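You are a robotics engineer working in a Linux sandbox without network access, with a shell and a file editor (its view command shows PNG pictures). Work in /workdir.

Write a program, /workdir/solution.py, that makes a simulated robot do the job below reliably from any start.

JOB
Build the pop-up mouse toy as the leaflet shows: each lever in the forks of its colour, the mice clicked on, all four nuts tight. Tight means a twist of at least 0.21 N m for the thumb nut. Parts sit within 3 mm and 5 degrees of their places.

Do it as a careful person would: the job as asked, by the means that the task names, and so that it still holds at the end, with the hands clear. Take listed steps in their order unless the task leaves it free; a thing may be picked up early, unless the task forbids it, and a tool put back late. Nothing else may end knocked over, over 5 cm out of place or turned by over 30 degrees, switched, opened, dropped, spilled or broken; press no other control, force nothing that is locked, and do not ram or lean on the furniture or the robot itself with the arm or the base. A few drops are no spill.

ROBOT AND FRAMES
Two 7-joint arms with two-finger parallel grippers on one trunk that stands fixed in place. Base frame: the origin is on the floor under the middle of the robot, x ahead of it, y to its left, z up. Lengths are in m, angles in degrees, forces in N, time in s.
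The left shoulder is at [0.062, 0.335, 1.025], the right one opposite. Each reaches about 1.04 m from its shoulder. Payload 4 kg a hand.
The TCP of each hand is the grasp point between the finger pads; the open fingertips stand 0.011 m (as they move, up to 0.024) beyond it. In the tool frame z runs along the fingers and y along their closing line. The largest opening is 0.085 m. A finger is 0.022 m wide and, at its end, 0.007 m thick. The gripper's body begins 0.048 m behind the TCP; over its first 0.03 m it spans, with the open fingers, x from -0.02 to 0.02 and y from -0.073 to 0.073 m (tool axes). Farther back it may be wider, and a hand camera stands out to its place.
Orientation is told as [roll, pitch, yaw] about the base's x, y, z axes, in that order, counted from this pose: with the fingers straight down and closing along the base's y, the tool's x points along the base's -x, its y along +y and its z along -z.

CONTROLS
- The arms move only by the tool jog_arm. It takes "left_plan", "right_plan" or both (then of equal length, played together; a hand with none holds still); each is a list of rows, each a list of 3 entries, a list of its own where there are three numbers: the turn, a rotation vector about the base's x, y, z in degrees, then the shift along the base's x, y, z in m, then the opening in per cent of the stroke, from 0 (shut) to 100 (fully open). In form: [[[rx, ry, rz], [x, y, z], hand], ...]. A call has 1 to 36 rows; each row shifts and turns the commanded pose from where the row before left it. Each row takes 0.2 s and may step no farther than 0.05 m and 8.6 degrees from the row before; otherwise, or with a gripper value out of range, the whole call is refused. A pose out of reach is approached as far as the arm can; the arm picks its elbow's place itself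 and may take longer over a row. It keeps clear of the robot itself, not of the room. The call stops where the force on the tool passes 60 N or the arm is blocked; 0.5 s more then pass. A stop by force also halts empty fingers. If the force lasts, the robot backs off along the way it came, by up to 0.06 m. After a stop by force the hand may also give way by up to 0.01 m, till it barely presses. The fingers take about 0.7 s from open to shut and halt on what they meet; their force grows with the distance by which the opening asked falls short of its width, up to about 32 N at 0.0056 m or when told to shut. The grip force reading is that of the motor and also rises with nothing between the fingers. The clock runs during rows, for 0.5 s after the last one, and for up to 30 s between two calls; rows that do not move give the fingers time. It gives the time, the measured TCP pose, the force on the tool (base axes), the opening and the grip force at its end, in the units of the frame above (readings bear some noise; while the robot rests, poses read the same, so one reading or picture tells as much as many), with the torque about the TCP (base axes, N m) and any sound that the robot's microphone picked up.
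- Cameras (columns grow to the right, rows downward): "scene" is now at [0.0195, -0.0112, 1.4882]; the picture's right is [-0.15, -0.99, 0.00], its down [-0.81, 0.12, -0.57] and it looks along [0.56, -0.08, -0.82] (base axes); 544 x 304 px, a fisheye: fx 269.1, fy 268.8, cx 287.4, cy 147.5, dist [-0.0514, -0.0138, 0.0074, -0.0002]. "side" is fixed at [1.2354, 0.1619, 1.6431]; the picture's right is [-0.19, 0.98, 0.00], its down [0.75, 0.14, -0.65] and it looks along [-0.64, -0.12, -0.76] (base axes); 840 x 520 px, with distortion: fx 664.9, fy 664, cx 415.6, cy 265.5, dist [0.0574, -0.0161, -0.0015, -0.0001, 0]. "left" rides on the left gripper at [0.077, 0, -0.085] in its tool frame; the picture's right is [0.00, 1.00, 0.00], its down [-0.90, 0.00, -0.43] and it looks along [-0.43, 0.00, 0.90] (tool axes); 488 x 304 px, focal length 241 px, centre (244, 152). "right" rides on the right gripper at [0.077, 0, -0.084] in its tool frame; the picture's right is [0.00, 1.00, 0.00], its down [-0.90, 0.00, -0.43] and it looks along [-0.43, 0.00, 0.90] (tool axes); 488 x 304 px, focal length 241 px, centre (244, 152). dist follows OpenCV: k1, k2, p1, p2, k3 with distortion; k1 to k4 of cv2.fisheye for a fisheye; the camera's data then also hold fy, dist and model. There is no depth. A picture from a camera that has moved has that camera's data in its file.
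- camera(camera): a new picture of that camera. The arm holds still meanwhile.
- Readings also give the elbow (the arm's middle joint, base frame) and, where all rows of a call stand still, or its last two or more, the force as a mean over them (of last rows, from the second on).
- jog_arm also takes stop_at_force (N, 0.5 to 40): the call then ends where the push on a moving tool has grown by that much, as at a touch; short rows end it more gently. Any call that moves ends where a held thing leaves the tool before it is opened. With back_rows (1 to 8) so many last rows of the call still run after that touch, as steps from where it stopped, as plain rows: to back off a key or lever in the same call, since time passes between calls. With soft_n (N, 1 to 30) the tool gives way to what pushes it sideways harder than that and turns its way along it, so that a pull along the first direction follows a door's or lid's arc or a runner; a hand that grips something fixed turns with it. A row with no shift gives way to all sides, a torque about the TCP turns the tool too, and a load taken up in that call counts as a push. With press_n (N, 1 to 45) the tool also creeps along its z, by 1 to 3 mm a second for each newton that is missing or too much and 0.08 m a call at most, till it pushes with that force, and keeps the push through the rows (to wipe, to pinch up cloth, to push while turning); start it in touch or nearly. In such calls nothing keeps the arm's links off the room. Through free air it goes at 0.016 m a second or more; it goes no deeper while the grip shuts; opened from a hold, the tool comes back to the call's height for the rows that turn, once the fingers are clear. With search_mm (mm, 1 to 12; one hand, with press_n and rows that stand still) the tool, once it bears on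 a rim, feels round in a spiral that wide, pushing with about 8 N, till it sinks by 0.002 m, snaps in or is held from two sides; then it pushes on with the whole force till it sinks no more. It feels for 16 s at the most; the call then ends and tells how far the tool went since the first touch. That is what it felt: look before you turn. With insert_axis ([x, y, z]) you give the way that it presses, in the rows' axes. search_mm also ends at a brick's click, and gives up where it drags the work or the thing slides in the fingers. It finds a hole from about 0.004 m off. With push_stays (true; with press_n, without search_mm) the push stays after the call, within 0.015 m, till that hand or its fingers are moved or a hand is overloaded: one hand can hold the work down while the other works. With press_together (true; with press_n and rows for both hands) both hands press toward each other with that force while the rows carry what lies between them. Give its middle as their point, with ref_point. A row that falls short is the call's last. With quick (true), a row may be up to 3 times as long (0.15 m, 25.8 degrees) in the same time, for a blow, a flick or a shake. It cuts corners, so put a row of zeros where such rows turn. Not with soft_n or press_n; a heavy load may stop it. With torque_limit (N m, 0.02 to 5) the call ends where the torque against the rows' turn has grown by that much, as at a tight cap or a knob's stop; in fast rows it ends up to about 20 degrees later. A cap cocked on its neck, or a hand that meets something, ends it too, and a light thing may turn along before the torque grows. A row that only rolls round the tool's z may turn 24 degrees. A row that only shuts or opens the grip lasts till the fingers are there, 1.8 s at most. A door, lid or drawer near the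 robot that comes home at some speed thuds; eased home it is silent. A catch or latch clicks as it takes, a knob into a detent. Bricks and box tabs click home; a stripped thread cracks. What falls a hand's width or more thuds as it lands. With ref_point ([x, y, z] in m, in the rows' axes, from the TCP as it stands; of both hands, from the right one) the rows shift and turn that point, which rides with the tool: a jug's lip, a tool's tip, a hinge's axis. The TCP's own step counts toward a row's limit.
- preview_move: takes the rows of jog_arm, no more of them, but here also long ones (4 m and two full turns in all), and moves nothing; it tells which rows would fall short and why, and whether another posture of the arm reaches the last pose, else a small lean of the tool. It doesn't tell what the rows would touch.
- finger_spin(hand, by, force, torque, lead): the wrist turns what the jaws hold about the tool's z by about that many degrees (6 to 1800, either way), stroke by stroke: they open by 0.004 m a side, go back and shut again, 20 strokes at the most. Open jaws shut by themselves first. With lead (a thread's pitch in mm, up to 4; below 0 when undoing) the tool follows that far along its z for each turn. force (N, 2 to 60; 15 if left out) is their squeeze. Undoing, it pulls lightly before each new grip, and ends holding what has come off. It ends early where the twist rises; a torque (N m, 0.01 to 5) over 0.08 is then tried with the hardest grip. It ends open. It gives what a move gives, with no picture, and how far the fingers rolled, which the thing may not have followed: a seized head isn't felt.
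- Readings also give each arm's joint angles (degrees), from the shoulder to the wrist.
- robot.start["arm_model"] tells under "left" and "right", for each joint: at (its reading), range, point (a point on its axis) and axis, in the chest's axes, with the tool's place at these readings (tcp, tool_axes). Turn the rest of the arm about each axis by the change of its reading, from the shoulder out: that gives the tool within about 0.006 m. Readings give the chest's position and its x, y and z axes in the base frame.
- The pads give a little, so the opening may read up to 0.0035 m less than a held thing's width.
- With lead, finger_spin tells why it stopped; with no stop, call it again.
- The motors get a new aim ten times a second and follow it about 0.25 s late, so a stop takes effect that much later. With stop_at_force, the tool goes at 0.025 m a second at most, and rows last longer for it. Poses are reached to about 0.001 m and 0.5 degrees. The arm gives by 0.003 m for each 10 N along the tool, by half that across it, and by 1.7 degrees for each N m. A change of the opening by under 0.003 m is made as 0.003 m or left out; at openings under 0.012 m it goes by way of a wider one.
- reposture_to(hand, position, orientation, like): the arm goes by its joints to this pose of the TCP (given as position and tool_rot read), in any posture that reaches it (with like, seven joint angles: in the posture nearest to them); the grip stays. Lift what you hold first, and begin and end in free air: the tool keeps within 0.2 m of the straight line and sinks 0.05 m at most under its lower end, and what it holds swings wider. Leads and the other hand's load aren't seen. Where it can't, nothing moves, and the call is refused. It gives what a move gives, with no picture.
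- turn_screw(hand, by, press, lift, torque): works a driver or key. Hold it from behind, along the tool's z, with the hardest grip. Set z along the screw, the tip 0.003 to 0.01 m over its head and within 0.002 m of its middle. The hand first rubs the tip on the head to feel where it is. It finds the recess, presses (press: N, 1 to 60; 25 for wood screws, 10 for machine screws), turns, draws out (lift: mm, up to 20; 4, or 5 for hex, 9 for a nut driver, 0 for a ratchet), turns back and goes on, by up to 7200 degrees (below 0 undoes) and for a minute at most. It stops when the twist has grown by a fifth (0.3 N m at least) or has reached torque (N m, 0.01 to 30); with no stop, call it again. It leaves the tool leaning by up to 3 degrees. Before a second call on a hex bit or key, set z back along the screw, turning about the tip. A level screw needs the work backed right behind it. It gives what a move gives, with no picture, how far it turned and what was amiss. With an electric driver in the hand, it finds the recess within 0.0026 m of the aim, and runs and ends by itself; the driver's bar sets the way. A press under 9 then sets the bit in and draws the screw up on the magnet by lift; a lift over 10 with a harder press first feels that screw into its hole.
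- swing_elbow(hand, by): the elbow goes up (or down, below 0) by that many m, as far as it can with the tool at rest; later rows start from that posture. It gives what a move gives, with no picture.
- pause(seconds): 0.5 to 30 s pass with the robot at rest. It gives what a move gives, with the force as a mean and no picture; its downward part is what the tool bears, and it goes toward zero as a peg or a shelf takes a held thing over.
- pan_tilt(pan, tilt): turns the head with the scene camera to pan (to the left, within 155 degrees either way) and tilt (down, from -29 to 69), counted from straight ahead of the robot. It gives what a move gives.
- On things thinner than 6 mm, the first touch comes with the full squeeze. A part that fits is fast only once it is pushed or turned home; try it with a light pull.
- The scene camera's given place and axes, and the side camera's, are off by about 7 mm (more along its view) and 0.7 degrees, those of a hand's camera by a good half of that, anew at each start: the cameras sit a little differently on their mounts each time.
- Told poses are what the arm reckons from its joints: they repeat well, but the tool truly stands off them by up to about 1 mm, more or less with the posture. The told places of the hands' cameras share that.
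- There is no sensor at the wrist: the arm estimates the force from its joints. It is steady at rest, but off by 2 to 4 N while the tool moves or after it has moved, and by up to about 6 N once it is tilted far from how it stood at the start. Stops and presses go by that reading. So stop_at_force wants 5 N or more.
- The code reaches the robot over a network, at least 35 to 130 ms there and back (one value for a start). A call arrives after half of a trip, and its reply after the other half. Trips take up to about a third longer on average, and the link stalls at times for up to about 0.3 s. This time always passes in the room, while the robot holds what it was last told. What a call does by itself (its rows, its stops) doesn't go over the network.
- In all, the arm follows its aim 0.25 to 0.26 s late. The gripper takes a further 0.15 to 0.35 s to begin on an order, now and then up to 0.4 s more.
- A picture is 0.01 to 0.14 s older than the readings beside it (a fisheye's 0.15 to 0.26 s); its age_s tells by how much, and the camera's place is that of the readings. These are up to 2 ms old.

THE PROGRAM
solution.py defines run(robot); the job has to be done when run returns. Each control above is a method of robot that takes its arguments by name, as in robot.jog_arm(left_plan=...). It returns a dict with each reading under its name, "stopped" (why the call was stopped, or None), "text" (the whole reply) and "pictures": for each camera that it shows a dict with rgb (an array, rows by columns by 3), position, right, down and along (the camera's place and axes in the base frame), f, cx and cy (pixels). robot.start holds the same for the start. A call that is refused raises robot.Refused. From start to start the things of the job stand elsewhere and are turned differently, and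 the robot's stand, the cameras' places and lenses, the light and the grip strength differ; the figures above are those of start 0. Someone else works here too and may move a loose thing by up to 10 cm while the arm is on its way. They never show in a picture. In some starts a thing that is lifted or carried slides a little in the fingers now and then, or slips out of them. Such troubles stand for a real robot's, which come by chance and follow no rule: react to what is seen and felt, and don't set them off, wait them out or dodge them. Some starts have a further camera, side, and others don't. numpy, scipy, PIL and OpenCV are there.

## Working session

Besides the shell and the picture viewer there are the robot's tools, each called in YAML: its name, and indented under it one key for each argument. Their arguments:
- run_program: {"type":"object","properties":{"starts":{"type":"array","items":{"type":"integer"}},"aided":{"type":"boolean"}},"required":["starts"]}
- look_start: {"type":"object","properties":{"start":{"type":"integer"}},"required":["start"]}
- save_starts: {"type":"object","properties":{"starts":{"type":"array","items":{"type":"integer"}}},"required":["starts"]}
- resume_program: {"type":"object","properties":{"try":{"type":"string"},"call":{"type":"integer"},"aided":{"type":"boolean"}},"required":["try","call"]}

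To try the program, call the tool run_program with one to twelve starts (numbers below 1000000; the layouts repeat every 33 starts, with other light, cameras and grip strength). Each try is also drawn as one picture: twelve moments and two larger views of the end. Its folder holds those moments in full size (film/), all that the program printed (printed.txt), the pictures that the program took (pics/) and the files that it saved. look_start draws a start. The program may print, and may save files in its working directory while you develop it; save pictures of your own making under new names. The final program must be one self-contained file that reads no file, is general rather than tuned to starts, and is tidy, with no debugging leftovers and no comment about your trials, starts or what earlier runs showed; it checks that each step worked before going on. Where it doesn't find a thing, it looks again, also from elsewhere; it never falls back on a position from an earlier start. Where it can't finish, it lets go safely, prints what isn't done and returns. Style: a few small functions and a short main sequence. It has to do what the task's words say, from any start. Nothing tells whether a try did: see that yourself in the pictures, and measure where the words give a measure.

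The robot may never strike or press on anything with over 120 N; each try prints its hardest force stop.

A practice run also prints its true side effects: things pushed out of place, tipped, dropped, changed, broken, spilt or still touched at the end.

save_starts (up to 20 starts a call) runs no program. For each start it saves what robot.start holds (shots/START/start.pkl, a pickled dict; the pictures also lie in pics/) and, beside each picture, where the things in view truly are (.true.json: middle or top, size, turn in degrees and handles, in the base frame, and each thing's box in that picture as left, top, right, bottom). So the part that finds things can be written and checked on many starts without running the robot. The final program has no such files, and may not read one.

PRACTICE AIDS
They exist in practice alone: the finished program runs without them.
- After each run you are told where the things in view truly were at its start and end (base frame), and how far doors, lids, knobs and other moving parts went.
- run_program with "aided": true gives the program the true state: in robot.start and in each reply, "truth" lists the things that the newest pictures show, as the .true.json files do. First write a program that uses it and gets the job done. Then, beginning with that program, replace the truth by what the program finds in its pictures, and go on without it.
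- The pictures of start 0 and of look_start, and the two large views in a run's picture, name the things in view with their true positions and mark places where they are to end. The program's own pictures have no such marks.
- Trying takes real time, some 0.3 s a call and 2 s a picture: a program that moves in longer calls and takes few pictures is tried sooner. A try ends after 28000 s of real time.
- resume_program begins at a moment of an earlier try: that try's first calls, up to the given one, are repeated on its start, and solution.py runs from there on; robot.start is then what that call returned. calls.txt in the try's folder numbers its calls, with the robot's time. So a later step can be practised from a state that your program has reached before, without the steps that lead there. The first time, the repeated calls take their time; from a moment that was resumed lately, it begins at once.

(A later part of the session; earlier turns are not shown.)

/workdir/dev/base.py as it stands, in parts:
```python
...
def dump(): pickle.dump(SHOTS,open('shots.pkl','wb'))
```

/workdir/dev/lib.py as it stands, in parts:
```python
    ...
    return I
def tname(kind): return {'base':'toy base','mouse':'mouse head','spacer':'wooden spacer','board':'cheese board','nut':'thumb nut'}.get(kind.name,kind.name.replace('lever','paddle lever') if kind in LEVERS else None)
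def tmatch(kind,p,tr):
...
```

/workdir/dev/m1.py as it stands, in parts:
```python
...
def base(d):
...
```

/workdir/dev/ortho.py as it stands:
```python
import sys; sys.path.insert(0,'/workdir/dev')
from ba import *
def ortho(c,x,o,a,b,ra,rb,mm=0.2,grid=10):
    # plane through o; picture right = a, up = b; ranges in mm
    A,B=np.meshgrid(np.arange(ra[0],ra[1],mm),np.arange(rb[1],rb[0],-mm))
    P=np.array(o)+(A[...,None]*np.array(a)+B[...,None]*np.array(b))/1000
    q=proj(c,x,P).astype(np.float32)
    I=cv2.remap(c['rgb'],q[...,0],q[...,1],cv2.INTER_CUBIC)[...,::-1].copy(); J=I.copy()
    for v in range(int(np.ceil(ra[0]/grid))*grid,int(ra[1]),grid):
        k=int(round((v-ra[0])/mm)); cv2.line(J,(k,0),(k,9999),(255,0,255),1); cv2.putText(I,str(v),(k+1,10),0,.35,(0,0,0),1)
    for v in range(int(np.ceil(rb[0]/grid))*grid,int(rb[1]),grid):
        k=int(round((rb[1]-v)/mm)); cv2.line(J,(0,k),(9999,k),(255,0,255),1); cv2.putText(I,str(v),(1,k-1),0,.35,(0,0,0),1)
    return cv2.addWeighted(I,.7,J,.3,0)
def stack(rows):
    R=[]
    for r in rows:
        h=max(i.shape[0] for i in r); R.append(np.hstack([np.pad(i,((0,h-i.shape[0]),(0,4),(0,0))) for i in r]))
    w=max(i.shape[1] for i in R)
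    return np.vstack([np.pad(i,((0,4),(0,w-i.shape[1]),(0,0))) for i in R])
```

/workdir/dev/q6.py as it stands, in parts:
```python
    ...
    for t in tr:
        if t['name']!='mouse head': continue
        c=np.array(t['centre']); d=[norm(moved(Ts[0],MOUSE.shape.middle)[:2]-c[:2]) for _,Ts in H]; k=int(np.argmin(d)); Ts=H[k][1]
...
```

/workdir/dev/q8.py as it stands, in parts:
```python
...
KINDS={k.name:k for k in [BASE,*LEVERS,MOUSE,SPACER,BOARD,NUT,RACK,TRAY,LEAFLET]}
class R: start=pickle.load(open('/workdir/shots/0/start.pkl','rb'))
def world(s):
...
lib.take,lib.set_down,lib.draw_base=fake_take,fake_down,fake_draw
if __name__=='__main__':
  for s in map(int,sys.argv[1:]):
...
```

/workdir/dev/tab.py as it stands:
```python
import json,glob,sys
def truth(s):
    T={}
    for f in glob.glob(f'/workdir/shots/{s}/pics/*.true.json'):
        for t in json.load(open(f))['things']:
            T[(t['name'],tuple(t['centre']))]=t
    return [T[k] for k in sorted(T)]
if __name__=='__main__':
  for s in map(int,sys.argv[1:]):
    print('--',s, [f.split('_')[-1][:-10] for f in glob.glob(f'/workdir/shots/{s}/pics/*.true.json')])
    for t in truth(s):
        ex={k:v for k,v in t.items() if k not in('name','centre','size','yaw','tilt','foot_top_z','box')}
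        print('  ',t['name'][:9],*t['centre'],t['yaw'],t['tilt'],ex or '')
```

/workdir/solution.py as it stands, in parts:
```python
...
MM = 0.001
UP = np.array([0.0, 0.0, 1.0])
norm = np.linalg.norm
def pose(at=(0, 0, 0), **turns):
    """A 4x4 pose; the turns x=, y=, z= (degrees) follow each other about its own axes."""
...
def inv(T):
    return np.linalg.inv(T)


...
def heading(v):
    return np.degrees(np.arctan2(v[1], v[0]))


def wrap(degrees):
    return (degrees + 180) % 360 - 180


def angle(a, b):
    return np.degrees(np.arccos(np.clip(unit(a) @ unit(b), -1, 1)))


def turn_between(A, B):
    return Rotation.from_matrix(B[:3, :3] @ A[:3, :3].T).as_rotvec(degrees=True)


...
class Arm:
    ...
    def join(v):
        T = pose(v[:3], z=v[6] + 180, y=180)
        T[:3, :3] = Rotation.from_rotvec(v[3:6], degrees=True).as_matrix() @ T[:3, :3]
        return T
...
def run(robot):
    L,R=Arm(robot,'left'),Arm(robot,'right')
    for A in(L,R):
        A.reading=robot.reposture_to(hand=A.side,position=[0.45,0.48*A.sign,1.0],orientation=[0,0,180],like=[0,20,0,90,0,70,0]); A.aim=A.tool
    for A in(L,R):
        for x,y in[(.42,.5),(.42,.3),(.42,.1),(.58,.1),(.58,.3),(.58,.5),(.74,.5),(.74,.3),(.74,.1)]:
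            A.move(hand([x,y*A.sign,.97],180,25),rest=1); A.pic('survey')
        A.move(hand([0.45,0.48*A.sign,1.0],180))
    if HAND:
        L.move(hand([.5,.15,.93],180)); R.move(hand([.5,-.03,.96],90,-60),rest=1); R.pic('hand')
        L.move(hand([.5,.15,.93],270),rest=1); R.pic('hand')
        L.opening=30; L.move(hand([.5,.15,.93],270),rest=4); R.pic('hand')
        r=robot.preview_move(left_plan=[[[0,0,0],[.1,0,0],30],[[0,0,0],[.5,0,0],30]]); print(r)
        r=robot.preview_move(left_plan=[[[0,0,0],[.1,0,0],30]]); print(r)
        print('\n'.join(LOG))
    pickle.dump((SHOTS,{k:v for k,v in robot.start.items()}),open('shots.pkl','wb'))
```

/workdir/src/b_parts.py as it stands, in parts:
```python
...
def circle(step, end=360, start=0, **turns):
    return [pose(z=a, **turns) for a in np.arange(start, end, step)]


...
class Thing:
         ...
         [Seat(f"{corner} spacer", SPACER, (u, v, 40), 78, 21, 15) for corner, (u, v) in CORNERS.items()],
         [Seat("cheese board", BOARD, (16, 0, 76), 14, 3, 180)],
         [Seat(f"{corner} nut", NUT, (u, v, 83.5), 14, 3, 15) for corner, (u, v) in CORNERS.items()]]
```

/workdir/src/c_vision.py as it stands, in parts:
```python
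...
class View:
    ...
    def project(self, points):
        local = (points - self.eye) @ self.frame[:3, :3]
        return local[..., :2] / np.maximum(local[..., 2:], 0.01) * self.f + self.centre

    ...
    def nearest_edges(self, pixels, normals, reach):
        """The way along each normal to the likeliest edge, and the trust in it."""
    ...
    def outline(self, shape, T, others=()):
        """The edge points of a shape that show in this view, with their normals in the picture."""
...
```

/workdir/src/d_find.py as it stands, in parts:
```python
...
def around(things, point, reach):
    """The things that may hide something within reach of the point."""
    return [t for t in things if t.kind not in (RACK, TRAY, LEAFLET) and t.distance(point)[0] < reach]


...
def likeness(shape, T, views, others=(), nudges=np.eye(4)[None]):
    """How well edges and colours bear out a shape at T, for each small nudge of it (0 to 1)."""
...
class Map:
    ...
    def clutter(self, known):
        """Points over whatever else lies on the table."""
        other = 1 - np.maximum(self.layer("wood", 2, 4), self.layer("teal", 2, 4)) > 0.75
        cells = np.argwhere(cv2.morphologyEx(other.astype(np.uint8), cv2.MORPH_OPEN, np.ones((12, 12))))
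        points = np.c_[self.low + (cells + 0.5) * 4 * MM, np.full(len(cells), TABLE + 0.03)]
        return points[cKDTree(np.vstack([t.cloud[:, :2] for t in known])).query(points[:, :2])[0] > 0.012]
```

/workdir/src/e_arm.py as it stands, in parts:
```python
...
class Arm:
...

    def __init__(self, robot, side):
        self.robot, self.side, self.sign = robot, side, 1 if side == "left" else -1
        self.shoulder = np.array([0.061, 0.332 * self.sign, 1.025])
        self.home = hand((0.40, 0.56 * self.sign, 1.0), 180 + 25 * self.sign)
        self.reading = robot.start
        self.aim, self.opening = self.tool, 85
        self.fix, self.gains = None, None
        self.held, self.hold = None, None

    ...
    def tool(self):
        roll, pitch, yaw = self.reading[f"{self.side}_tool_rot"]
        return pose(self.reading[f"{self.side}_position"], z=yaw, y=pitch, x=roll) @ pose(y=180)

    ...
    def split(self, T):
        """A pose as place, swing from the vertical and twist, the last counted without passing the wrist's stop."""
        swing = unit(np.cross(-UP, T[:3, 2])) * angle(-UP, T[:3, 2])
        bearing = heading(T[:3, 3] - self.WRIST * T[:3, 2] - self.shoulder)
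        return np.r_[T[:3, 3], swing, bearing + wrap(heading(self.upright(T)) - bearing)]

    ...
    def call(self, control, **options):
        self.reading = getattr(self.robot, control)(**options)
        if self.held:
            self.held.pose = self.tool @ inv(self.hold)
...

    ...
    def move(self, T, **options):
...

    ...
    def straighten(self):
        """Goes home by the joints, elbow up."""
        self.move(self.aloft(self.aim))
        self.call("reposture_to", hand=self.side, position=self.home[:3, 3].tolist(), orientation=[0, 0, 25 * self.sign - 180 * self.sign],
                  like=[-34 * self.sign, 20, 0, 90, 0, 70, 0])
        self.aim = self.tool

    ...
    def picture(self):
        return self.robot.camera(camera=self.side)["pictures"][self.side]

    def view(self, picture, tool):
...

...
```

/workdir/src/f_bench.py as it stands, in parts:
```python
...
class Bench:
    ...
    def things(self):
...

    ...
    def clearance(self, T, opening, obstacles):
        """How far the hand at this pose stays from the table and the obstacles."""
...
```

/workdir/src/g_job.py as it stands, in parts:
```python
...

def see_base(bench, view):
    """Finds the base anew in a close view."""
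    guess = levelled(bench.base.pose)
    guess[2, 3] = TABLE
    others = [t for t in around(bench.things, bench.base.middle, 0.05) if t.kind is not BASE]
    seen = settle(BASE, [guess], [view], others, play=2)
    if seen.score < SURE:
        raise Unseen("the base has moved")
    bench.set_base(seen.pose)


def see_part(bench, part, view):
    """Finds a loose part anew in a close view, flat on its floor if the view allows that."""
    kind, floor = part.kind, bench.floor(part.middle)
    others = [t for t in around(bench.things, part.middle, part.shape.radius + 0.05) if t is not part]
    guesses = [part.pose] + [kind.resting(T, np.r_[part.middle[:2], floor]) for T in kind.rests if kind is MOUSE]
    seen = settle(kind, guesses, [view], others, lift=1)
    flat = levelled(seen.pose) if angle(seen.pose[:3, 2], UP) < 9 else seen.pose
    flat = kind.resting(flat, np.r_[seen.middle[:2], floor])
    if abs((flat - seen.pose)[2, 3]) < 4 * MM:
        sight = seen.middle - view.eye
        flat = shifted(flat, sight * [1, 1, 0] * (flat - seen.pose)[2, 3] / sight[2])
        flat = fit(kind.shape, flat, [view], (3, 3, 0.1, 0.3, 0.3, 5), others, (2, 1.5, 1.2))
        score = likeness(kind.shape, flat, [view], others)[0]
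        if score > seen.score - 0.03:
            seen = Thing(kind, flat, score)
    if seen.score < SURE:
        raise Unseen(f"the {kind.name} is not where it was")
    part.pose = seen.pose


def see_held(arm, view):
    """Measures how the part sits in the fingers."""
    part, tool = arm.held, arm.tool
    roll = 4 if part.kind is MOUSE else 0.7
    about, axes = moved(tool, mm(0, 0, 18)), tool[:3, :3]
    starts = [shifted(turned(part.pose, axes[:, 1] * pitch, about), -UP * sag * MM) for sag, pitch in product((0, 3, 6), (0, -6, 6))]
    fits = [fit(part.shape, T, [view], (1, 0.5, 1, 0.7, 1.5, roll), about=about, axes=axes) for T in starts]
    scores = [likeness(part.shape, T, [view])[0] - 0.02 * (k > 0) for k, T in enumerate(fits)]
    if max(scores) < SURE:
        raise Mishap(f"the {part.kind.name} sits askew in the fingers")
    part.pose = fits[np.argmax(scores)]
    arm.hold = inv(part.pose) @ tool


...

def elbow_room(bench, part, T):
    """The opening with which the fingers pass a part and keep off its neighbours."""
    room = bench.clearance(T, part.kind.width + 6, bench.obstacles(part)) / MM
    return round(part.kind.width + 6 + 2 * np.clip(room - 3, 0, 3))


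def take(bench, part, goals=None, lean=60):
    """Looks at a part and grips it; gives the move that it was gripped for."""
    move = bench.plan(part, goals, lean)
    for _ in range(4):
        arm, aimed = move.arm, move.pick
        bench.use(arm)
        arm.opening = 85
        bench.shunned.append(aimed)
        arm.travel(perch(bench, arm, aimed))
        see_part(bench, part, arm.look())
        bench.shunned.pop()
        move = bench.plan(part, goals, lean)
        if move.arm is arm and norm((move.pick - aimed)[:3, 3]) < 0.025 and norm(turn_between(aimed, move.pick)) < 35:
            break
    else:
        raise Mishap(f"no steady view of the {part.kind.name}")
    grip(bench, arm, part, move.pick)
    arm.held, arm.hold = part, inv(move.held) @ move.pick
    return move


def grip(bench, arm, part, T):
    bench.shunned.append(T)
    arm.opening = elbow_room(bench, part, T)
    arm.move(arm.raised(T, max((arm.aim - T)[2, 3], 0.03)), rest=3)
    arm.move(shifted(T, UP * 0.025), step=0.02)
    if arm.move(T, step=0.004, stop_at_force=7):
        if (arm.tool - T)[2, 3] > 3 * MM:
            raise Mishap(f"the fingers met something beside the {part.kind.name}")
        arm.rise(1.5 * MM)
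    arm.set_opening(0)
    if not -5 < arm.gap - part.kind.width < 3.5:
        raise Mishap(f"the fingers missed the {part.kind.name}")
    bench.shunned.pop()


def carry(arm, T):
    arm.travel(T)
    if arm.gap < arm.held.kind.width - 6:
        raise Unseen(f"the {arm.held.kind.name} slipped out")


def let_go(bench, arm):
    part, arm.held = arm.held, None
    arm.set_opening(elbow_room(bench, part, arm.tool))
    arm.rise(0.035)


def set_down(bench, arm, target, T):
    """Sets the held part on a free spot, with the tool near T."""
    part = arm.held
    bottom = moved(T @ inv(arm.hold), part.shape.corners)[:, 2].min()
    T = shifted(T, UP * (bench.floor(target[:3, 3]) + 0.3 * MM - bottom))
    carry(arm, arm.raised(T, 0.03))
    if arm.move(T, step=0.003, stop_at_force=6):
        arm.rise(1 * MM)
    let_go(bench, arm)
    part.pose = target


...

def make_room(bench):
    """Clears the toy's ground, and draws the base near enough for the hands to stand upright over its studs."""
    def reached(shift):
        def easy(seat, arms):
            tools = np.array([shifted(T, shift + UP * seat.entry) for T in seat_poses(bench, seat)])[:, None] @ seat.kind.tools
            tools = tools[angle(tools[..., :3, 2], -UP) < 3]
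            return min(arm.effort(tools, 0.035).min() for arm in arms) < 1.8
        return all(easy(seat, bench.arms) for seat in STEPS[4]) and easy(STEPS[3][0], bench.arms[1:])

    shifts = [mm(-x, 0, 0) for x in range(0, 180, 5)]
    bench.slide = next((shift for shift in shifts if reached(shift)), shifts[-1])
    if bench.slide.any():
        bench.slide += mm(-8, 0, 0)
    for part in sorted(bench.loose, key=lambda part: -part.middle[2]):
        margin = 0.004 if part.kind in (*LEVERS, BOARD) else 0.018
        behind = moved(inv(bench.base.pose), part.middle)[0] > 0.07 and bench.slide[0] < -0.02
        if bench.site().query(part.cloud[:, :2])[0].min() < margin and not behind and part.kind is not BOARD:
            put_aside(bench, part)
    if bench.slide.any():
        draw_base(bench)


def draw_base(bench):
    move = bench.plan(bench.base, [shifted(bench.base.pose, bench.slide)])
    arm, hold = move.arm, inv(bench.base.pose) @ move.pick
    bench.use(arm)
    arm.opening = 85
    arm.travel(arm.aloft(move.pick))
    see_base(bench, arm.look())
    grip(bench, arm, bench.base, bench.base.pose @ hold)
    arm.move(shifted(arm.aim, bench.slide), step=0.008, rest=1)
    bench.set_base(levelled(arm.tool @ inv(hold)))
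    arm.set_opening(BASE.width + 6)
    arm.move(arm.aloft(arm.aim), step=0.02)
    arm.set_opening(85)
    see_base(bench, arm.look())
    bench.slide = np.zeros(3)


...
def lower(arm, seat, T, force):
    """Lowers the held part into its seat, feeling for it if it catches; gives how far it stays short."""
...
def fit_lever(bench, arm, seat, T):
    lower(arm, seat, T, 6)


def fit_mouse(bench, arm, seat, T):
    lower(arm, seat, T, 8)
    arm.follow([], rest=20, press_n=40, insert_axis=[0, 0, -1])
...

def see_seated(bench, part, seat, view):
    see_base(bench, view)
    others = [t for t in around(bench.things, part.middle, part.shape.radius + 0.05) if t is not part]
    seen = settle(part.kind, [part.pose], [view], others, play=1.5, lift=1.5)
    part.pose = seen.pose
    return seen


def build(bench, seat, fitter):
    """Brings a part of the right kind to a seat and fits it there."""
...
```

```bash
cd /workdir && df -h /workdir | tail -1 && ls runs/008_start100 runs/008_start100/pics | head -20 && head -8 runs/008_start100/calls.txt | cut -c1-200 && cat runs/008_start100/pics/$(ls runs/008_start100/pics | grep json | tail -1) && python - <<'EOF'
p='src/g_job.py'; s=open(p).read()
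s=s.replace('''def elbow_room(bench, part, T):
    """The opening with which the fingers pass a part and keep off its neighbours."""
    room = bench.clearance(T, part.kind.width + 6, bench.obstacles(part)) / MM
    return round(part.kind.width + 6 + 2 * np.clip(room - 3, 0, 3))
''','''def elbow_room(bench, part, T, width):
    """The opening with which the fingers pass a part and keep off its neighbours."""
    obstacles = bench.obstacles(part)
    room = min(bench.clearance(T, width + 6, obstacles), 3 * MM) - 0.3 * MM
    return max(opening for opening in range(width + 6, width + 15, 2) if bench.clearance(T, opening, obstacles) > room)
''')
s=s.replace("grip(bench, arm, part, move.pick)","grip(bench, arm, part, move.pick, move.width)")
s=s.replace("def grip(bench, arm, part, T):","def grip(bench, arm, part, T, width):").replace("arm.opening = elbow_room(bench, part, T)","arm.opening, arm.width = elbow_room(bench, part, T, width), width")
s=s.replace("arm.gap - part.kind.width","arm.gap - width").replace("arm.held.kind.width - 6","arm.width - 6").replace("elbow_room(bench, part, arm.tool)","elbow_room(bench, part, arm.tool, arm.width)")
s=s.replace("bench.base.pose @ hold)","bench.base.pose @ hold, move.width)").replace("BASE.width + 6","move.width + 6")
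s=s.replace('''    lower(arm, seat, T, 6)
    raise SystemExit
''','''    lower(arm, seat, T, 6)
    for _ in range(4):
        arm.call("finger_spin", hand=arm.side, by=1800, lead=1.25, torque=0.3)
    arm.aim = arm.tool
''')
open(p,'w').write(s)
p='src/e_arm.py'; s=open(p).read()
s=s.replace("self.held, self.hold = None, None","self.held, self.hold, self.width = None, None, 0")
open(p,'w').write(s)
EOF
cat > dev/hooks.py <<'EOF'


# ======================= development hooks (not in the final program)
import pickle, base64, time, traceback, sys
_LOG = open('log.txt', 'w'); _REC = []; _N = dict(call=0, pic=0, t=0.0, truth=None); _STATES = {}
_KINDS = {k.name: k for k in [BASE, *LEVERS, MOUSE, SPACER, BOARD, NUT, RACK, TRAY, LEAFLET]}
_SEATS = {s.name: s for st in STEPS for s in st}
def _log(*a): print(*a, file=_LOG, flush=True)
def _f(v, n=1): return '[' + ' '.join(f'{x:.{n}f}' for x in v) + ']'
def _six(T): return _f(np.r_[T[:3, 3] * 1000, Rotation.from_matrix(T[:3, :3]).as_euler('xyz', degrees=True)])
class _Proxy:
    def __init__(s, r): s.r = r; s.start = r.start; s.Refused = r.Refused
    def __getattr__(s, name):
        def f(**o):
            _N['call'] += 1
            try: r = getattr(s.r, name)(**o)
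            except s.r.Refused as e: _log(f"  #{_N['call']} {name} REFUSED {e}"); raise
            _N['t'] = r.get('t', _N['t'])
            if name == 'camera':
                _N['pic'] += 1; _N['truth'] = r.get('truth'); _REC.append(('pic', _N['call'], {k: v for k, v in r['pictures'][o['camera']].items() if k != 'rgb'}, r.get('truth')))
                return r
            side = o.get('hand') or ('left' if 'left_plan' in o else 'right'); plan = o.get(side + '_plan')
            op = {k: v for k, v in o.items() if not k.endswith('_plan') and k not in ('hand', 'position', 'orientation', 'like')}
            txt = ' | '.join(l for l in r['text'].split('\n') if not l.startswith(('left_', 'right_', 't:', 'chest', 'head', 'truth')))[:400]
            _log(f"  #{_N['call']} t{_N['t']:.0f} {name[:6]} {side[0]} {len(plan) if plan else ''} {op or ''} p{_f(np.array(r[side+'_position'])*1000)} r{_f(r[side+'_tool_rot'])} F{_f(r[side+'_wrist_force'])} M{_f(r[side+'_moment'],2)} g{r[side+'_finger_gap']*1000:.1f} q{_f(r[side+'_joint angles'],0)} {('STOP ' + str(r['stopped'])) if r['stopped'] else ''} {txt if op or r['stopped'] or 'ound' in txt else ''}")
            return r
        return f
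def _snap(b):
    return dict(things=[(t.kind.name, t.pose.copy(), next((s.name for s, p in b.seated.items() if p is t), None)) for t in b.things],
                arms=[(a.fix, a.gains, a.aim.copy(), a.opening, a.reading if False else None) for a in b.arms], slide=b.slide.copy(), call=_N['call'])
def _restore(b, st, clutter=None):
    b.leaflet, b.trays, b.loose, b.seated = [], [], [], {}
    for n, T, seat in st['things']:
        t = Thing(_KINDS[n], T)
        if t.kind is LEAFLET: t.shape = LEAFLET_ROOM; b.leaflet.append(t)
        elif t.kind in (RACK, TRAY): b.trays.append(t)
        elif t.kind is BASE: b.base = t
        elif seat: b.seated[_SEATS[seat]] = t
        else: b.loose.append(t)
    for a, (fix, gains, aim, opening, _) in zip(b.arms, st['arms']): a.fix, a.gains, a.aim, a.opening = fix, gains, aim, opening
    b.slide = st['slide']; b.clutter = cKDTree(np.zeros((1, 3)) if clutter is None or not len(clutter) else clutter)
def _vs(thing):
    n = {'base': 'toy base', 'mouse': 'mouse head', 'spacer': 'wooden spacer', 'board': 'cheese board', 'nut': 'thumb nut'}.get(thing.kind.name, thing.kind.name.replace('lever', 'paddle lever'))
    c = [t for t in _N['truth'] or [] if t['name'] == n]
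    if not c: return ''
    t = min(c, key=lambda t: norm(np.array(t['centre']) - thing.middle))
    return f"err{_f((thing.middle - t['centre']) * 1000)} yaw{wrap(heading(thing.pose[:3, 0]) - 90 - t['yaw']):.1f} tilt {angle(thing.pose[:3, 2], UP):.1f}/{t['tilt']}"
_B = [None]
def _wrap(name, before=None, after=None, owner=None):
    f = getattr(owner, name) if owner else globals()[name]
    def g(*a, **k):
        x = before(*a, **k) if before else None; t0 = time.process_time()
        try: r = f(*a, **k)
        except Mishap as e: _log(f'!! {name}: {type(e).__name__} {e}'); raise
        if after: after(r, x, time.process_time() - t0, *a, **k)
        return r
    setattr(owner, name, g) if owner else globals().__setitem__(name, g)
def _d(A, B): return f"d{_f((B - A)[:3, 3] * 1000)}{_f(turn_between(A, B))}"
_wrap('__init__', after=lambda r, x, dt, b, robot: _B.__setitem__(0, b), owner=Bench)
_wrap('look', after=lambda v, x, dt, a: _REC.append(('look', _N['call'], a.side, a.tool, a.gap, _snap(_B[0]), a.held and _B[0].things.index(a.held), a.hold)), owner=Arm)
_wrap('view', after=lambda v, x, dt, a, p, tool: _REC.append(('view', _N['call'], a.side, tool, a.gap, v.frame, a.gains, list(p['position']))), owner=Arm)
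_wrap('survey', before=lambda b: _log('== survey'), after=lambda r, x, dt, b: _log(f'survey {dt:.0f}s', '; '.join(f'{t.kind.name} {t.score:.2f} {_six(t.pose)}' for t in b.things)), owner=Bench)
_wrap('plan', after=lambda m, x, dt, b, part, *a: _log(f"plan {dt:.1f}s {part.kind.name} {m.arm.side} w{m.width} pick {_six(m.pick)} lean {angle(m.pick[:3,2],-UP):.0f} put {_six(m.put)} lean {angle(m.put[:3,2],-UP):.0f} final {m.final}"), owner=Bench)
_wrap('settle', after=lambda r, x, dt, kind, g, views, *a, **k: len(views) == 1 and _log(f'    settle {kind.name} {r.score:.2f} {dt:.1f}s'))
_wrap('see_base', before=lambda b, v: b.base.pose, after=lambda r, x, dt, b, v: _log(f'see_base {_six(b.base.pose)} {_d(x, b.base.pose)} {_vs(b.base)}'))
_wrap('see_part', before=lambda b, p, v: p.pose, after=lambda r, x, dt, b, p, v: _log(f'see_part {p.kind.name} {_six(p.pose)} {_d(x, p.pose)} {_vs(p)}'))
_wrap('see_held', before=lambda a, v: a.held.pose, after=lambda r, x, dt, a, v: _log(f'see_held {_six(a.held.pose)} {_d(x, a.held.pose)} score {likeness(a.held.shape, a.held.pose, [v])[0]:.2f} {_vs(a.held)}'))
_wrap('see_seated', after=lambda r, x, dt, b, p, s, v: _log(f'see_seated {s.name} {_six(inv(b.base.pose @ s.pose) @ p.pose)} {_vs(p)}'))
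def _mark(b, name):
    _STATES[_N['call']] = (_snap(b), b.clutter.data); _log(f"== {name} (state at call {_N['call']}, t{_N['t']:.0f})")
_wrap('build', before=lambda b, s, *a: _mark(b, s.name))
_wrap('make_room', before=lambda b: _mark(b, 'make_room'))
for _n in ('take', 'grip', 'set_down', 'line_up', 'let_go', 'draw_base'): _wrap(_n, before=lambda *a, _n=_n, **k: _log('-', _n))
_run = run
def run(robot):
    try:
        if RESUME:
            st, cl = pickle.loads(base64.b64decode(RESUME)); _N['call'] = st['call']
            b = Bench(_Proxy(robot)); _restore(b, st, cl); resume(b)
        else: _run(_Proxy(robot))
    except BaseException: _log(traceback.format_exc()); print(traceback.format_exc()[-600:])
    finally: pickle.dump((_REC, _STATES), open('rec.pkl', 'wb')); _log(f"END t{_N['t']:.0f} calls {_N['call']} pics {_N['pic']} cpu {time.process_time():.0f}")
def resume(bench):
    make_room(bench)
    for step, fitter in zip(STEPS, (fit_lever, fit_mouse, fit_spacer, fit_board, fit_nut)):
        for seat in step:
            if seat not in bench.seated: build(bench, seat, fitter)
EOF
cat > dev/build.sh <<'EOF'
#!/bin/bash
# build.sh [final | RUNDIR CALL] [extra.py]
cd /workdir; cat src/[a-z]_*.py > solution.py
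if [ "$1" != final ]; then
  cat dev/hooks.py >> solution.py
  if [ -n "$2" ]; then python -c "
import pickle,base64,sys
st=pickle.load(open('$1/rec.pkl','rb'))[1][$2]
print('RESUME=',base64.b64encode(pickle.dumps(st)))" >> solution.py; else echo 'RESUME=None' >> solution.py; fi
  [ -n "$3" ] && cat $3 >> solution.py
fi
python -m py_compile solution.py && wc -l solution.py
EOF
chmod +x dev/build.sh; dev/build.sh
```

```text
/dev/vda        252G  1.9G   80G   3% /
runs/008_start100:
calls.txt
film
film.png
pics
printed.txt
shots.pkl
solution.py

runs/008_start100/pics:
000_left.json
000_left.png
000_right.json
000_right.png
000_scene.json
000_scene.png
000_side.json
000_side.png
006_left.json
006_left.png
1 7.4 s reposture_to
2 14.4 s reposture_to
3 16.1 s jog_arm
4 16.2 s camera
5 18.3 s jog_arm
6 18.4 s camera
7 20.6 s jog_arm
8 20.7 s camera
{"position": [0.775, -0.1001, 1.0783], "right": [-0.0014, -1.0, 0.0024], "down": [-1.0, 0.0014, 0.0084], "along": [-0.0084, -0.0024, -1.0], "f": 240.9, "cx": 244.0, "cy": 152.0, "age_s": 0.116}1371 solution.py
```

run_program:
  starts: [101]
  aided: true

```text
start 101: the program ran to its end; ended at 140 s after 66 calls; force stops 0; side effects: toy lever1 is still touched; picture: runs/009_start101/film.png
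truly, at the start (base frame, m): toy base middle [0.57, 0.102, 0.795], turned -93.0 degrees; red paddle lever middle [0.604, 0.383, 0.78], turned -90.0 degrees; green paddle lever middle [0.531, 0.522, 0.777], turned 76.0 degrees; blue paddle lever middle [0.604, 0.319, 0.78], turned -90.0 degrees; white paddle lever middle [0.604, 0.447, 0.78], turned -90.0 degrees; wooden spacer middle [0.474, -0.288, 0.783], turned 46.0 degrees; wooden spacer middle [0.54, -0.163, 0.783], turned -90.0 degrees; wooden spacer middle [0.54, -0.227, 0.783], turned -90.0 degrees; wooden spacer middle [0.551, -0.123, 0.783], turned 66.0 degrees; cheese board middle [0.635, -0.195, 0.775], turned -90.0 degrees; mouse head middle [0.63, 0.615, 0.76], turned 92.0 degrees; mouse head middle [0.47, 0.447, 0.768], turned -90.0 degrees; mouse head middle [0.418, 0.17, 0.76], turned -142.0 degrees; mouse head middle [0.386, 0.487, 0.761], turned 21.0 degrees; thumb nut middle [0.741, -0.069, 0.757], turned -65.0 degrees; thumb nut middle [0.429, -0.208, 0.763], turned 52.0 degrees
truly, at the end (base frame, m): toy base middle [0.57, 0.102, 0.795], turned -93.0 degrees; red paddle lever middle [0.54, 0.172, 0.795], turned -94.0 degrees; green paddle lever middle [0.537, 0.127, 0.878], turned -93.0 degrees; blue paddle lever middle [0.604, 0.319, 0.78], turned -90.0 degrees; white paddle lever middle [0.604, 0.447, 0.78], turned -90.0 degrees; wooden spacer middle [0.474, -0.288, 0.783], turned 46.0 degrees; wooden spacer middle [0.54, -0.163, 0.783], turned -90.0 degrees; wooden spacer middle [0.54, -0.227, 0.783], turned -90.0 degrees; wooden spacer middle [0.551, -0.123, 0.783], turned 66.0 degrees; cheese board middle [0.635, -0.195, 0.775], turned -90.0 degrees; mouse head middle [0.63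, 0.615, 0.76], turned 92.0 degrees; mouse head middle [0.47, 0.447, 0.768], turned -90.0 degrees; mouse head middle [0.418, 0.17, 0.76], turned -142.0 degrees; mouse head middle [0.386, 0.487, 0.761], turned 21.0 degrees; thumb nut middle [0.741, -0.069, 0.757], turned -65.0 degrees; thumb nut middle [0.429, -0.208, 0.763], turned 52.0 degrees
, **k)
             ~^^^^^^^^^
  File "solution.py", line 1266, in build
    fitter(bench, arm, seat, line_up(bench, arm, seat, move.target))
                             ~~~~~~~^^^^^^^^^^^^^^^^^^^^^^^^^^^^^^^
  File "solution.py", line 1336, in g
    try: r = f(*a, **k)
             ~^^^^^^^^^
  File "solution.py", line 1204, in line_up
    see_base(bench, view)
    ~~~~~~~~^^^^^^^^^^^^^
  File "solution.py", line 1336, in g
    try: r = f(*a, **k)
             ~^^^^^^^^^
  File "solution.py", line 1031, in see_base
    raise Unseen("the base has moved")
<run_path>.Unseen: the base has moved
```

```bash
cd /workdir/runs/009_start101 && cut -c1-260 log.txt | sed -n '1,6p;22,200p' | grep -v '^  File\|^    [a-z~^ ]*[(~^]' | head -90
```

```text
  #1 t1 jog_ar l 1  p[488.7 330.2 1090.6] r[0.0 -0.2 0.1] F[-0.1 -0.3 0.0] M[0.05 -0.02 -0.01] g85.3 q[131 -37 92 81 37 96 146]  
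  #2 t10 repost l   p[399.9 560.1 1000.1] r[-0.1 0.0 -155.0] F[-0.2 2.1 -0.2] M[-0.20 -0.11 0.07] g85.3 q[-38 17 -5 96 2 68 8]  
  #3 t10 jog_ar r 1  p[523.8 -144.2 1018.0] r[0.1 0.1 0.0] F[0.3 -0.4 0.4] M[-0.04 0.09 -0.04] g85.3 q[-1 33 -40 75 21 80 142]  
  #4 t17 repost r   p[399.9 -559.6 1000.0] r[0.0 0.2 155.1] F[1.9 -0.9 0.4] M[0.09 0.26 -0.06] g85.3 q[-5 18 40 97 -12 69 22]  
== survey
  #5 t19 jog_ar l 8  p[420.1 500.7 969.8] r[-0.2 25.1 179.8] F[-1.5 -0.3 -1.8] M[0.23 -0.09 -0.04] g85.3 q[-50 6 -14 123 -24 34 54]  
  #36 t58 jog_ar r 7  p[739.9 -499.9 970.0] r[-0.1 24.9 -179.9] F[-0.3 -1.3 0.5] M[0.09 0.10 0.05] g85.3 q[-30 44 -28 66 17 50 6]  
  #38 t61 jog_ar r 8  p[740.0 -300.0 970.3] r[0.0 24.9 -180.0] F[0.8 -0.5 1.9] M[0.06 0.30 -0.04] g85.3 q[-8 39 -22 72 22 47 -17]  
  #40 t63 jog_ar r 8  p[739.1 -99.8 970.0] r[0.1 25.2 179.8] F[-0.7 1.4 0.7] M[-0.34 0.10 -0.03] g85.3 q[16 45 -16 61 27 55 -36]  
  #42 t67 jog_ar r 18  p[400.0 -560.2 999.7] r[0.0 0.0 155.3] F[2.4 0.8 -0.9] M[-0.20 0.35 -0.19] g85.3 q[-44 17 -12 95 4 68 6]  
survey 60s leaflet 0.67 [787.8 153.5 751.0 -0.2 -0.3 0.4]; lever tray 0.75 [559.6 414.5 748.1 -0.2 -0.1 0.2]; spacer tray 0.67 [560.5 -195.3 747.7 -0.0 -0.1 0.0]; base 0.00 [569.5 101.5 748.6 -0.0 0.4 -3.0]; board 0.90 [635.5 -195.5 769.6 -0.1 -0.0 -0.0]; red 
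== make_room (state at call 42, t67)
== red lever (state at call 42, t67)
- take
plan 0.3s red lever left w12 pick [648.3 382.6 789.6 180.0 10.2 -0.3] lean 10 put [583.9 169.8 803.3 180.0 10.4 -3.0] lean 10 final True
  #43 t100 jog_ar l 12  p[648.5 382.4 839.7] r[-0.1 -10.2 -179.9] F[-0.2 0.7 -1.3] M[-0.06 0.02 -0.10] g85.3 q[-18 61 -36 53 30 84 -11]  
    settle red lever 0.81 0.3s
see_part red lever [594.6 382.8 767.3 -0.3 0.1 0.3] d[-0.1 -0.1 -0.7][-0.4 -0.1 0.6] err[-0.4 -0.1 -1.7] yaw0.3 tilt 0.3/0
plan 0.3s red lever left w12 pick [648.1 383.1 789.0 180.0 10.1 0.3] lean 10 put [583.9 169.8 803.3 180.0 10.4 -3.0] lean 10 final True
- grip
  #45 t103 jog_ar l 4  p[648.6 382.8 840.2] r[0.0 -10.2 -179.8] F[0.1 -0.1 -0.5] M[0.05 0.04 -0.10] g25.7 q[-18 61 -36 53 30 84 -11]  
  #46 t104 jog_ar l 2  p[647.3 383.3 813.5] r[0.0 -10.2 -179.8] F[-0.1 -0.4 0.6] M[0.19 -0.05 0.05] g25.7 q[-18 63 -36 55 32 81 -12]  
  #47 t106 jog_ar l 8 {'stop_at_force': 7} p[648.2 383.3 788.8] r[0.0 -10.2 -179.7] F[-0.6 1.4 0.1] M[-0.01 -0.02 0.16] g25.7 q[-18 65 -36 56 32 78 -13]  left joints allow a turn about the tool's z of: [200.0, -200.0]
  #48 t108 jog_ar l 3  p[648.2 383.3 788.7] r[0.0 -10.2 -179.8] F[-0.7 1.5 0.1] M[-0.01 -0.03 0.17] g11.9 q[-18 65 -36 56 32 78 -13]  
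- line_up
  #49 t110 jog_ar l 11  p[583.6 170.2 887.3] r[0.1 -10.1 177.3] F[-0.8 1.0 -1.6] M[-0.02 0.05 -0.07] g11.9 q[-2 53 -39 64 26 82 -31]  
see_held [529.5 172.4 866.1 -0.1 0.1 -2.5] d[-0.6 -0.3 0.5][-0.0 -0.0 0.2] score 0.74 err[-0.5 0.0 -1.9] yaw0.5 tilt 0.2/0
    settle base 0.60 0.2s
see_base [569.6 101.5 749.2 -0.3 0.4 -2.7] d[0.0 -0.0 0.7][-0.3 0.1 0.2] err[-0.1 -0.3 -0.8] yaw0.3 tilt 0.5/0
  #51 t112 jog_ar l 5  p[584.4 169.9 828.7] r[0.0 -10.1 177.3] F[0.4 0.4 -0.9] M[0.17 0.05 0.04] g11.9 q[-2 57 -39 67 30 75 -33]  
see_held [530.3 172.2 807.7 -0.1 0.1 -2.5] d[-0.0 0.1 0.2][-0.0 0.1 0.1] score 0.75 err[-0.7 -0.2 -1.3] yaw0.5 tilt 0.2/0
    settle base 0.63 0.2s
see_base [569.6 101.7 749.6 -0.2 0.4 -2.8] d[0.0 0.3 0.3][0.1 -0.0 -0.0] err[-0.1 -0.1 -0.4] yaw0.2 tilt 0.5/0
  #53 t114 jog_ar l 2  p[584.5 170.4 821.3] r[0.0 -10.6 176.8] F[0.6 1.4 -0.2] M[-0.04 0.12 0.13] g11.9 q[-2 58 -39 67 30 75 -32]  
  #54 t116 jog_ar l 12 {'stop_at_force': 6} p[584.4 170.3 803.8] r[0.0 -10.5 176.8] F[-0.5 -0.4 1.8] M[0.21 -0.02 0.14] g11.9 q[-2 60 -38 68 30 73 -32]  left joints allow a turn about the tool's z of: [230.0, -190.0]
- let_go
  #55 t118 jog_ar l 3  p[584.4 170.2 803.4] r[0.5 -10.5 176.7] F[1.0 -0.5 2.1] M[0.12 0.13 0.05] g25.7 q[-2 60 -38 68 30 73 -32]  
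  #56 t119 jog_ar l 4  p[584.5 170.6 837.9] r[0.5 -10.5 176.7] F[1.5 -0.5 -1.5] M[0.23 0.28 -0.17] g25.9 q[-2 57 -39 66 28 76 -31]  
  #57 t121 jog_ar l 4  p[584.6 169.9 852.7] r[0.1 -10.3 176.8] F[0.5 -0.1 0.0] M[0.15 0.21 -0.08] g84.8 q[-2 56 -39 66 28 78 -31]  
    settle base 0.66 0.3s
see_base [569.7 101.6 749.3 -0.2 0.4 -2.7] d[0.1 -0.1 -0.2][-0.0 -0.0 0.0] err[0.0 -0.2 -0.7] yaw0.3 tilt 0.5/0
    settle red lever 0.78 0.5s
see_seated red lever [0.7 -0.2 0.4 0.0 -0.4 -0.4] err[0.0 0.0 -1.3] yaw0.8 tilt 0.2/0
== green lever (state at call 58, t121)
- take
plan 0.5s green lever left w12 pick [515.4 526.1 785.1 180.0 15.3 -13.4] lean 15 put [551.4 125.8 804.4 -179.7 19.6 177.3] lean 20 final True
  #59 t126 jog_ar l 13  p[515.0 526.4 834.5] r[0.1 -15.2 166.7] F[0.0 -0.4 0.4] M[0.09 0.06 0.02] g84.8 q[-38 53 -39 77 37 77 6]  
    settle green lever 0.83 0.4s
see_part green lever [539.7 520.4 764.6 -1.1 4.1 166.7] d[0.1 0.1 -0.4][-0.0 0.6 0.1] err[-0.9 0.5 -2.1] yaw0.7 tilt 4.3/5
plan 0.5s green lever left w12 pick [515.7 526.1 784.9 180.0 15.9 -13.3] lean 16 put [551.4 125.8 804.4 -179.7 19.6 177.3] lean 20 final True
- grip
  #61 t128 jog_ar l 4  p[515.8 525.7 834.8] r[0.2 -15.7 166.6] F[-1.0 1.2 0.2] M[-0.09 -0.07 0.05] g20.0 q[-38 54 -39 77 37 78 7]  
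  #62 t129 jog_ar l 2  p[515.4 525.8 809.8] r[-0.2 -16.0 166.8] F[1.0 0.8 -0.5] M[-0.06 0.25 0.09] g20.0 q[-37 55 -38 78 38 75 6]  
  #63 t131 jog_ar l 8 {'stop_at_force': 7} p[516.0 526.5 784.5] r[-0.2 -16.0 166.8] F[0.5 0.5 0.7] M[-0.02 0.11 0.17] g20.0 q[-37 58 -36 78 39 72 5]  left joints allow a turn about the tool's z of: [190.0, -250.0]
  #64 t133 jog_ar l 3  p[515.9 526.6 785.3] r[-0.2 -16.0 166.8] F[0.0 0.8 0.2] M[-0.04 0.03 0.08] g11.9 q[-37 57 -36 78 39 72 5]  
- line_up
  #65 t139 jog_ar l 28  p[551.5 126.0 887.2] r[-0.3 -19.4 -2.6] F[0.4 0.2 -0.4] M[0.23 0.25 -0.18] g11.9 q[-14 52 -72 102 74 64 99]  
see_held [528.5 127.2 865.1 -0.6 0.8 -2.7] d[0.4 0.2 -0.4][-0.4 0.2 0.1] score 0.72 err[0.6 -0.1 -2.0] yaw0.3 tilt 1.0/2
    settle base 0.44 0.3s
!! see_base: Unseen the base has moved
!! line_up: Unseen the base has moved
!! build: Unseen the base has moved
Traceback (most recent call last):
<run_path>.Unseen: the base has moved

END t139 calls 66 pics 24 cpu 66
```

```bash
cd /workdir/dev && export OMP_NUM_THREADS=1 OPENBLAS_NUM_THREADS=1 && cat > rec.py <<'EOF'
from lib import *
import lib
KINDS={k.name:k for k in [BASE,*LEVERS,MOUSE,SPACER,BOARD,NUT,RACK,TRAY,LEAFLET]}
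SEATS={s.name:s for st in STEPS for s in st}
class R: start=pickle.load(open('/workdir/shots/0/start.pkl','rb'))
def rundir(r): return glob.glob(f'/workdir/runs/{r}')[0] if '_' in r else glob.glob(f'/workdir/runs/{int(r):03d}_*')[0]
def restore(st):
    b=Bench(R)
    for n,T,seat in st['things']:
        t=Thing(KINDS[n],T)
        if t.kind is LEAFLET: t.shape=LEAFLET_ROOM; b.leaflet.append(t)
        elif t.kind in(RACK,TRAY): b.trays.append(t)
        elif t.kind is BASE: b.base=t
        elif seat: b.seated[SEATS[seat]]=t
        else: b.loose.append(t)
    for a,(fix,gains,aim,opening,_) in zip(b.arms,st['arms']): a.fix,a.gains,a.aim,a.opening=fix,gains,aim,opening
    b.slide=st['slide']; b.clutter=cKDTree(np.zeros((1,3))); return b
class Run:
    def __init__(s,r):
        s.dir=rundir(r); s.rec,s.states=pickle.load(open(s.dir+'/rec.pkl','rb'))
        s.pics={e[1]:e for e in s.rec if e[0]=='pic'}; s.looks={e[1]:e for e in s.rec if e[0]=='look'}
    def picture(s,call):
        f=glob.glob(f'{s.dir}/pics/{call:03d}_*.png')[0]; return dict(s.pics[call][2],rgb=cv2.imread(f)[...,::-1].copy())
    def look(s,call):
        _,_,side,tool,gap,snap,held,hold=s.looks[call]; b=restore(snap); arm=b.arms[side=='right']
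        rot=Rotation.from_matrix((tool@pose(y=180))[:3,:3]).as_euler('xyz',degrees=True)
        arm.reading={f'{side}_position':tool[:3,3],f'{side}_tool_rot':rot,f'{side}_finger_gap':gap/1000}
        if held is not None: arm.held,arm.hold=b.things[held],hold
        return b,arm,arm.view(s.picture(call),tool)
    def truth(s,call): return s.pics[call][3] or []
if __name__=='__main__':
    # rec.py out run call... : overlays of the things as believed before each look
    r=Run(sys.argv[2]); ims=[]
    for c in map(int,sys.argv[3:]):
        b,arm,v=r.look(c); z=float(os.environ.get('Z',1.3))
        I=cv2.resize(v.rgb[...,::-1].astype(np.uint8),None,fx=z,fy=z,interpolation=cv2.INTER_CUBIC)
        if not os.environ.get('RAW'):
          for t in b.things:
            if t.kind in(RACK,TRAY,LEAFLET): continue
            P,n=v.outline(t.shape,t.pose,[o for o in around(b.things,t.middle,.2) if o is not t]); q=v.project(P); way,w=v.nearest_edges(q,n,1.5) if len(q) else (np.zeros(0),np.zeros(0))
            for p,o in zip((q+.5)*z,(abs(way)<.8)&(w>.3)): cv2.circle(I,(int(p[0]),int(p[1])),0,(0,255,0) if o else (255,0,255),-1)
        cv2.putText(I,str(c),(3,14),0,.5,(0,0,255),1); ims.append(I)
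    n=int(os.environ.get('C',2))
    while len(ims)%n and len(ims)>1: ims.append(np.zeros_like(ims[0]))
    cv2.imwrite(sys.argv[1],np.vstack([np.hstack(ims[i:i+n]) for i in range(0,len(ims),n)]))
EOF
python rec.py /tmp/c.png 9 44 52 58 66
```

```text
Traceback (most recent call last):
  File "/workdir/dev/rec.py", line 35, in <module>
    b,arm,v=r.look(c); z=float(os.environ.get('Z',1.3))
            ~~~~~~^^^
  File "/workdir/dev/rec.py", line 29, in look
    return b,arm,arm.view(s.picture(call),tool)
                          ~~~~~~~~~^^^^^^
  File "/workdir/dev/rec.py", line 23, in picture
    f=glob.glob(f'{s.dir}/pics/{call:03d}_*.png')[0]; return dict(s.pics[call][2],rgb=cv2.imread(f)[...,::-1].copy())
      ~~~~~~~~~~~~~~~~~~~~~~~~~~~~~~~~~~~~~~~~~~~^^^
IndexError: list index out of range
```

View /tmp/c.png

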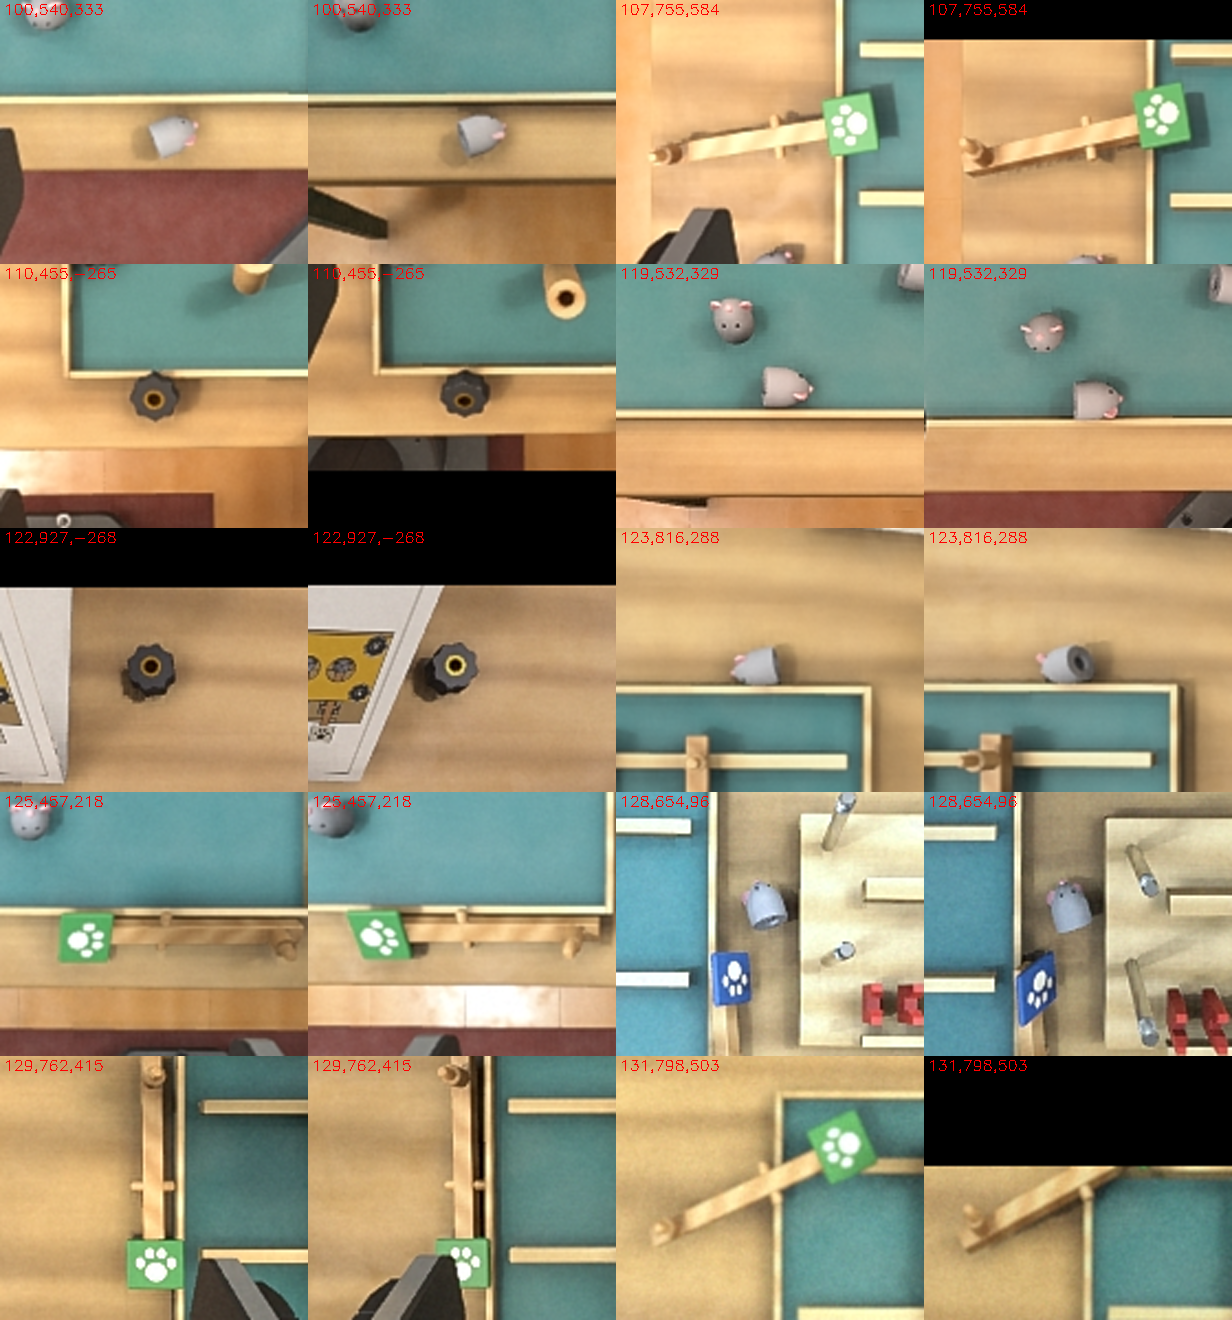

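```bash
cd /workdir/runs/009_start101; ls pics | grep png | tr '\n' ' '; grep camera calls.txt | cut -d' ' -f1 | tr '\n' ' '
```

```text
000_left.png 000_right.png 000_scene.png 000_side.png 008_left.png 010_left.png 013_left.png 015_left.png 017_left.png 020_left.png 022_left.png 024_left.png 027_left.png 031_right.png 033_right.png 036_right.png 038_right.png 040_right.png 043_right.png 045_right.png 047_right.png 050_right.png 054_left.png 061_left.png 064_left.png 071_left.png 074_left.png 081_left.png 6 8 10 12 14 16 18 20 22 25 27 29 31 33 35 37 39 41 44 50 52 58 60 66 
```

```bash
cd /workdir/dev && export OMP_NUM_THREADS=1 OPENBLAS_NUM_THREADS=1 && python - <<'EOF'
s=open('rec.py').read()
s=s.replace("f=glob.glob(f'{s.dir}/pics/{call:03d}_*.png')[0];","fs=sorted(glob.glob(f'{s.dir}/pics/*.png'),key=lambda f:int(os.path.basename(f).split('_')[0]))[-len(s.pics):]; f=fs[sorted(s.pics).index(call)];")
open('rec.py','w').write(s)
EOF
python rec.py /tmp/d.png 9 44 52 58 66
```

```text
(no output)
```

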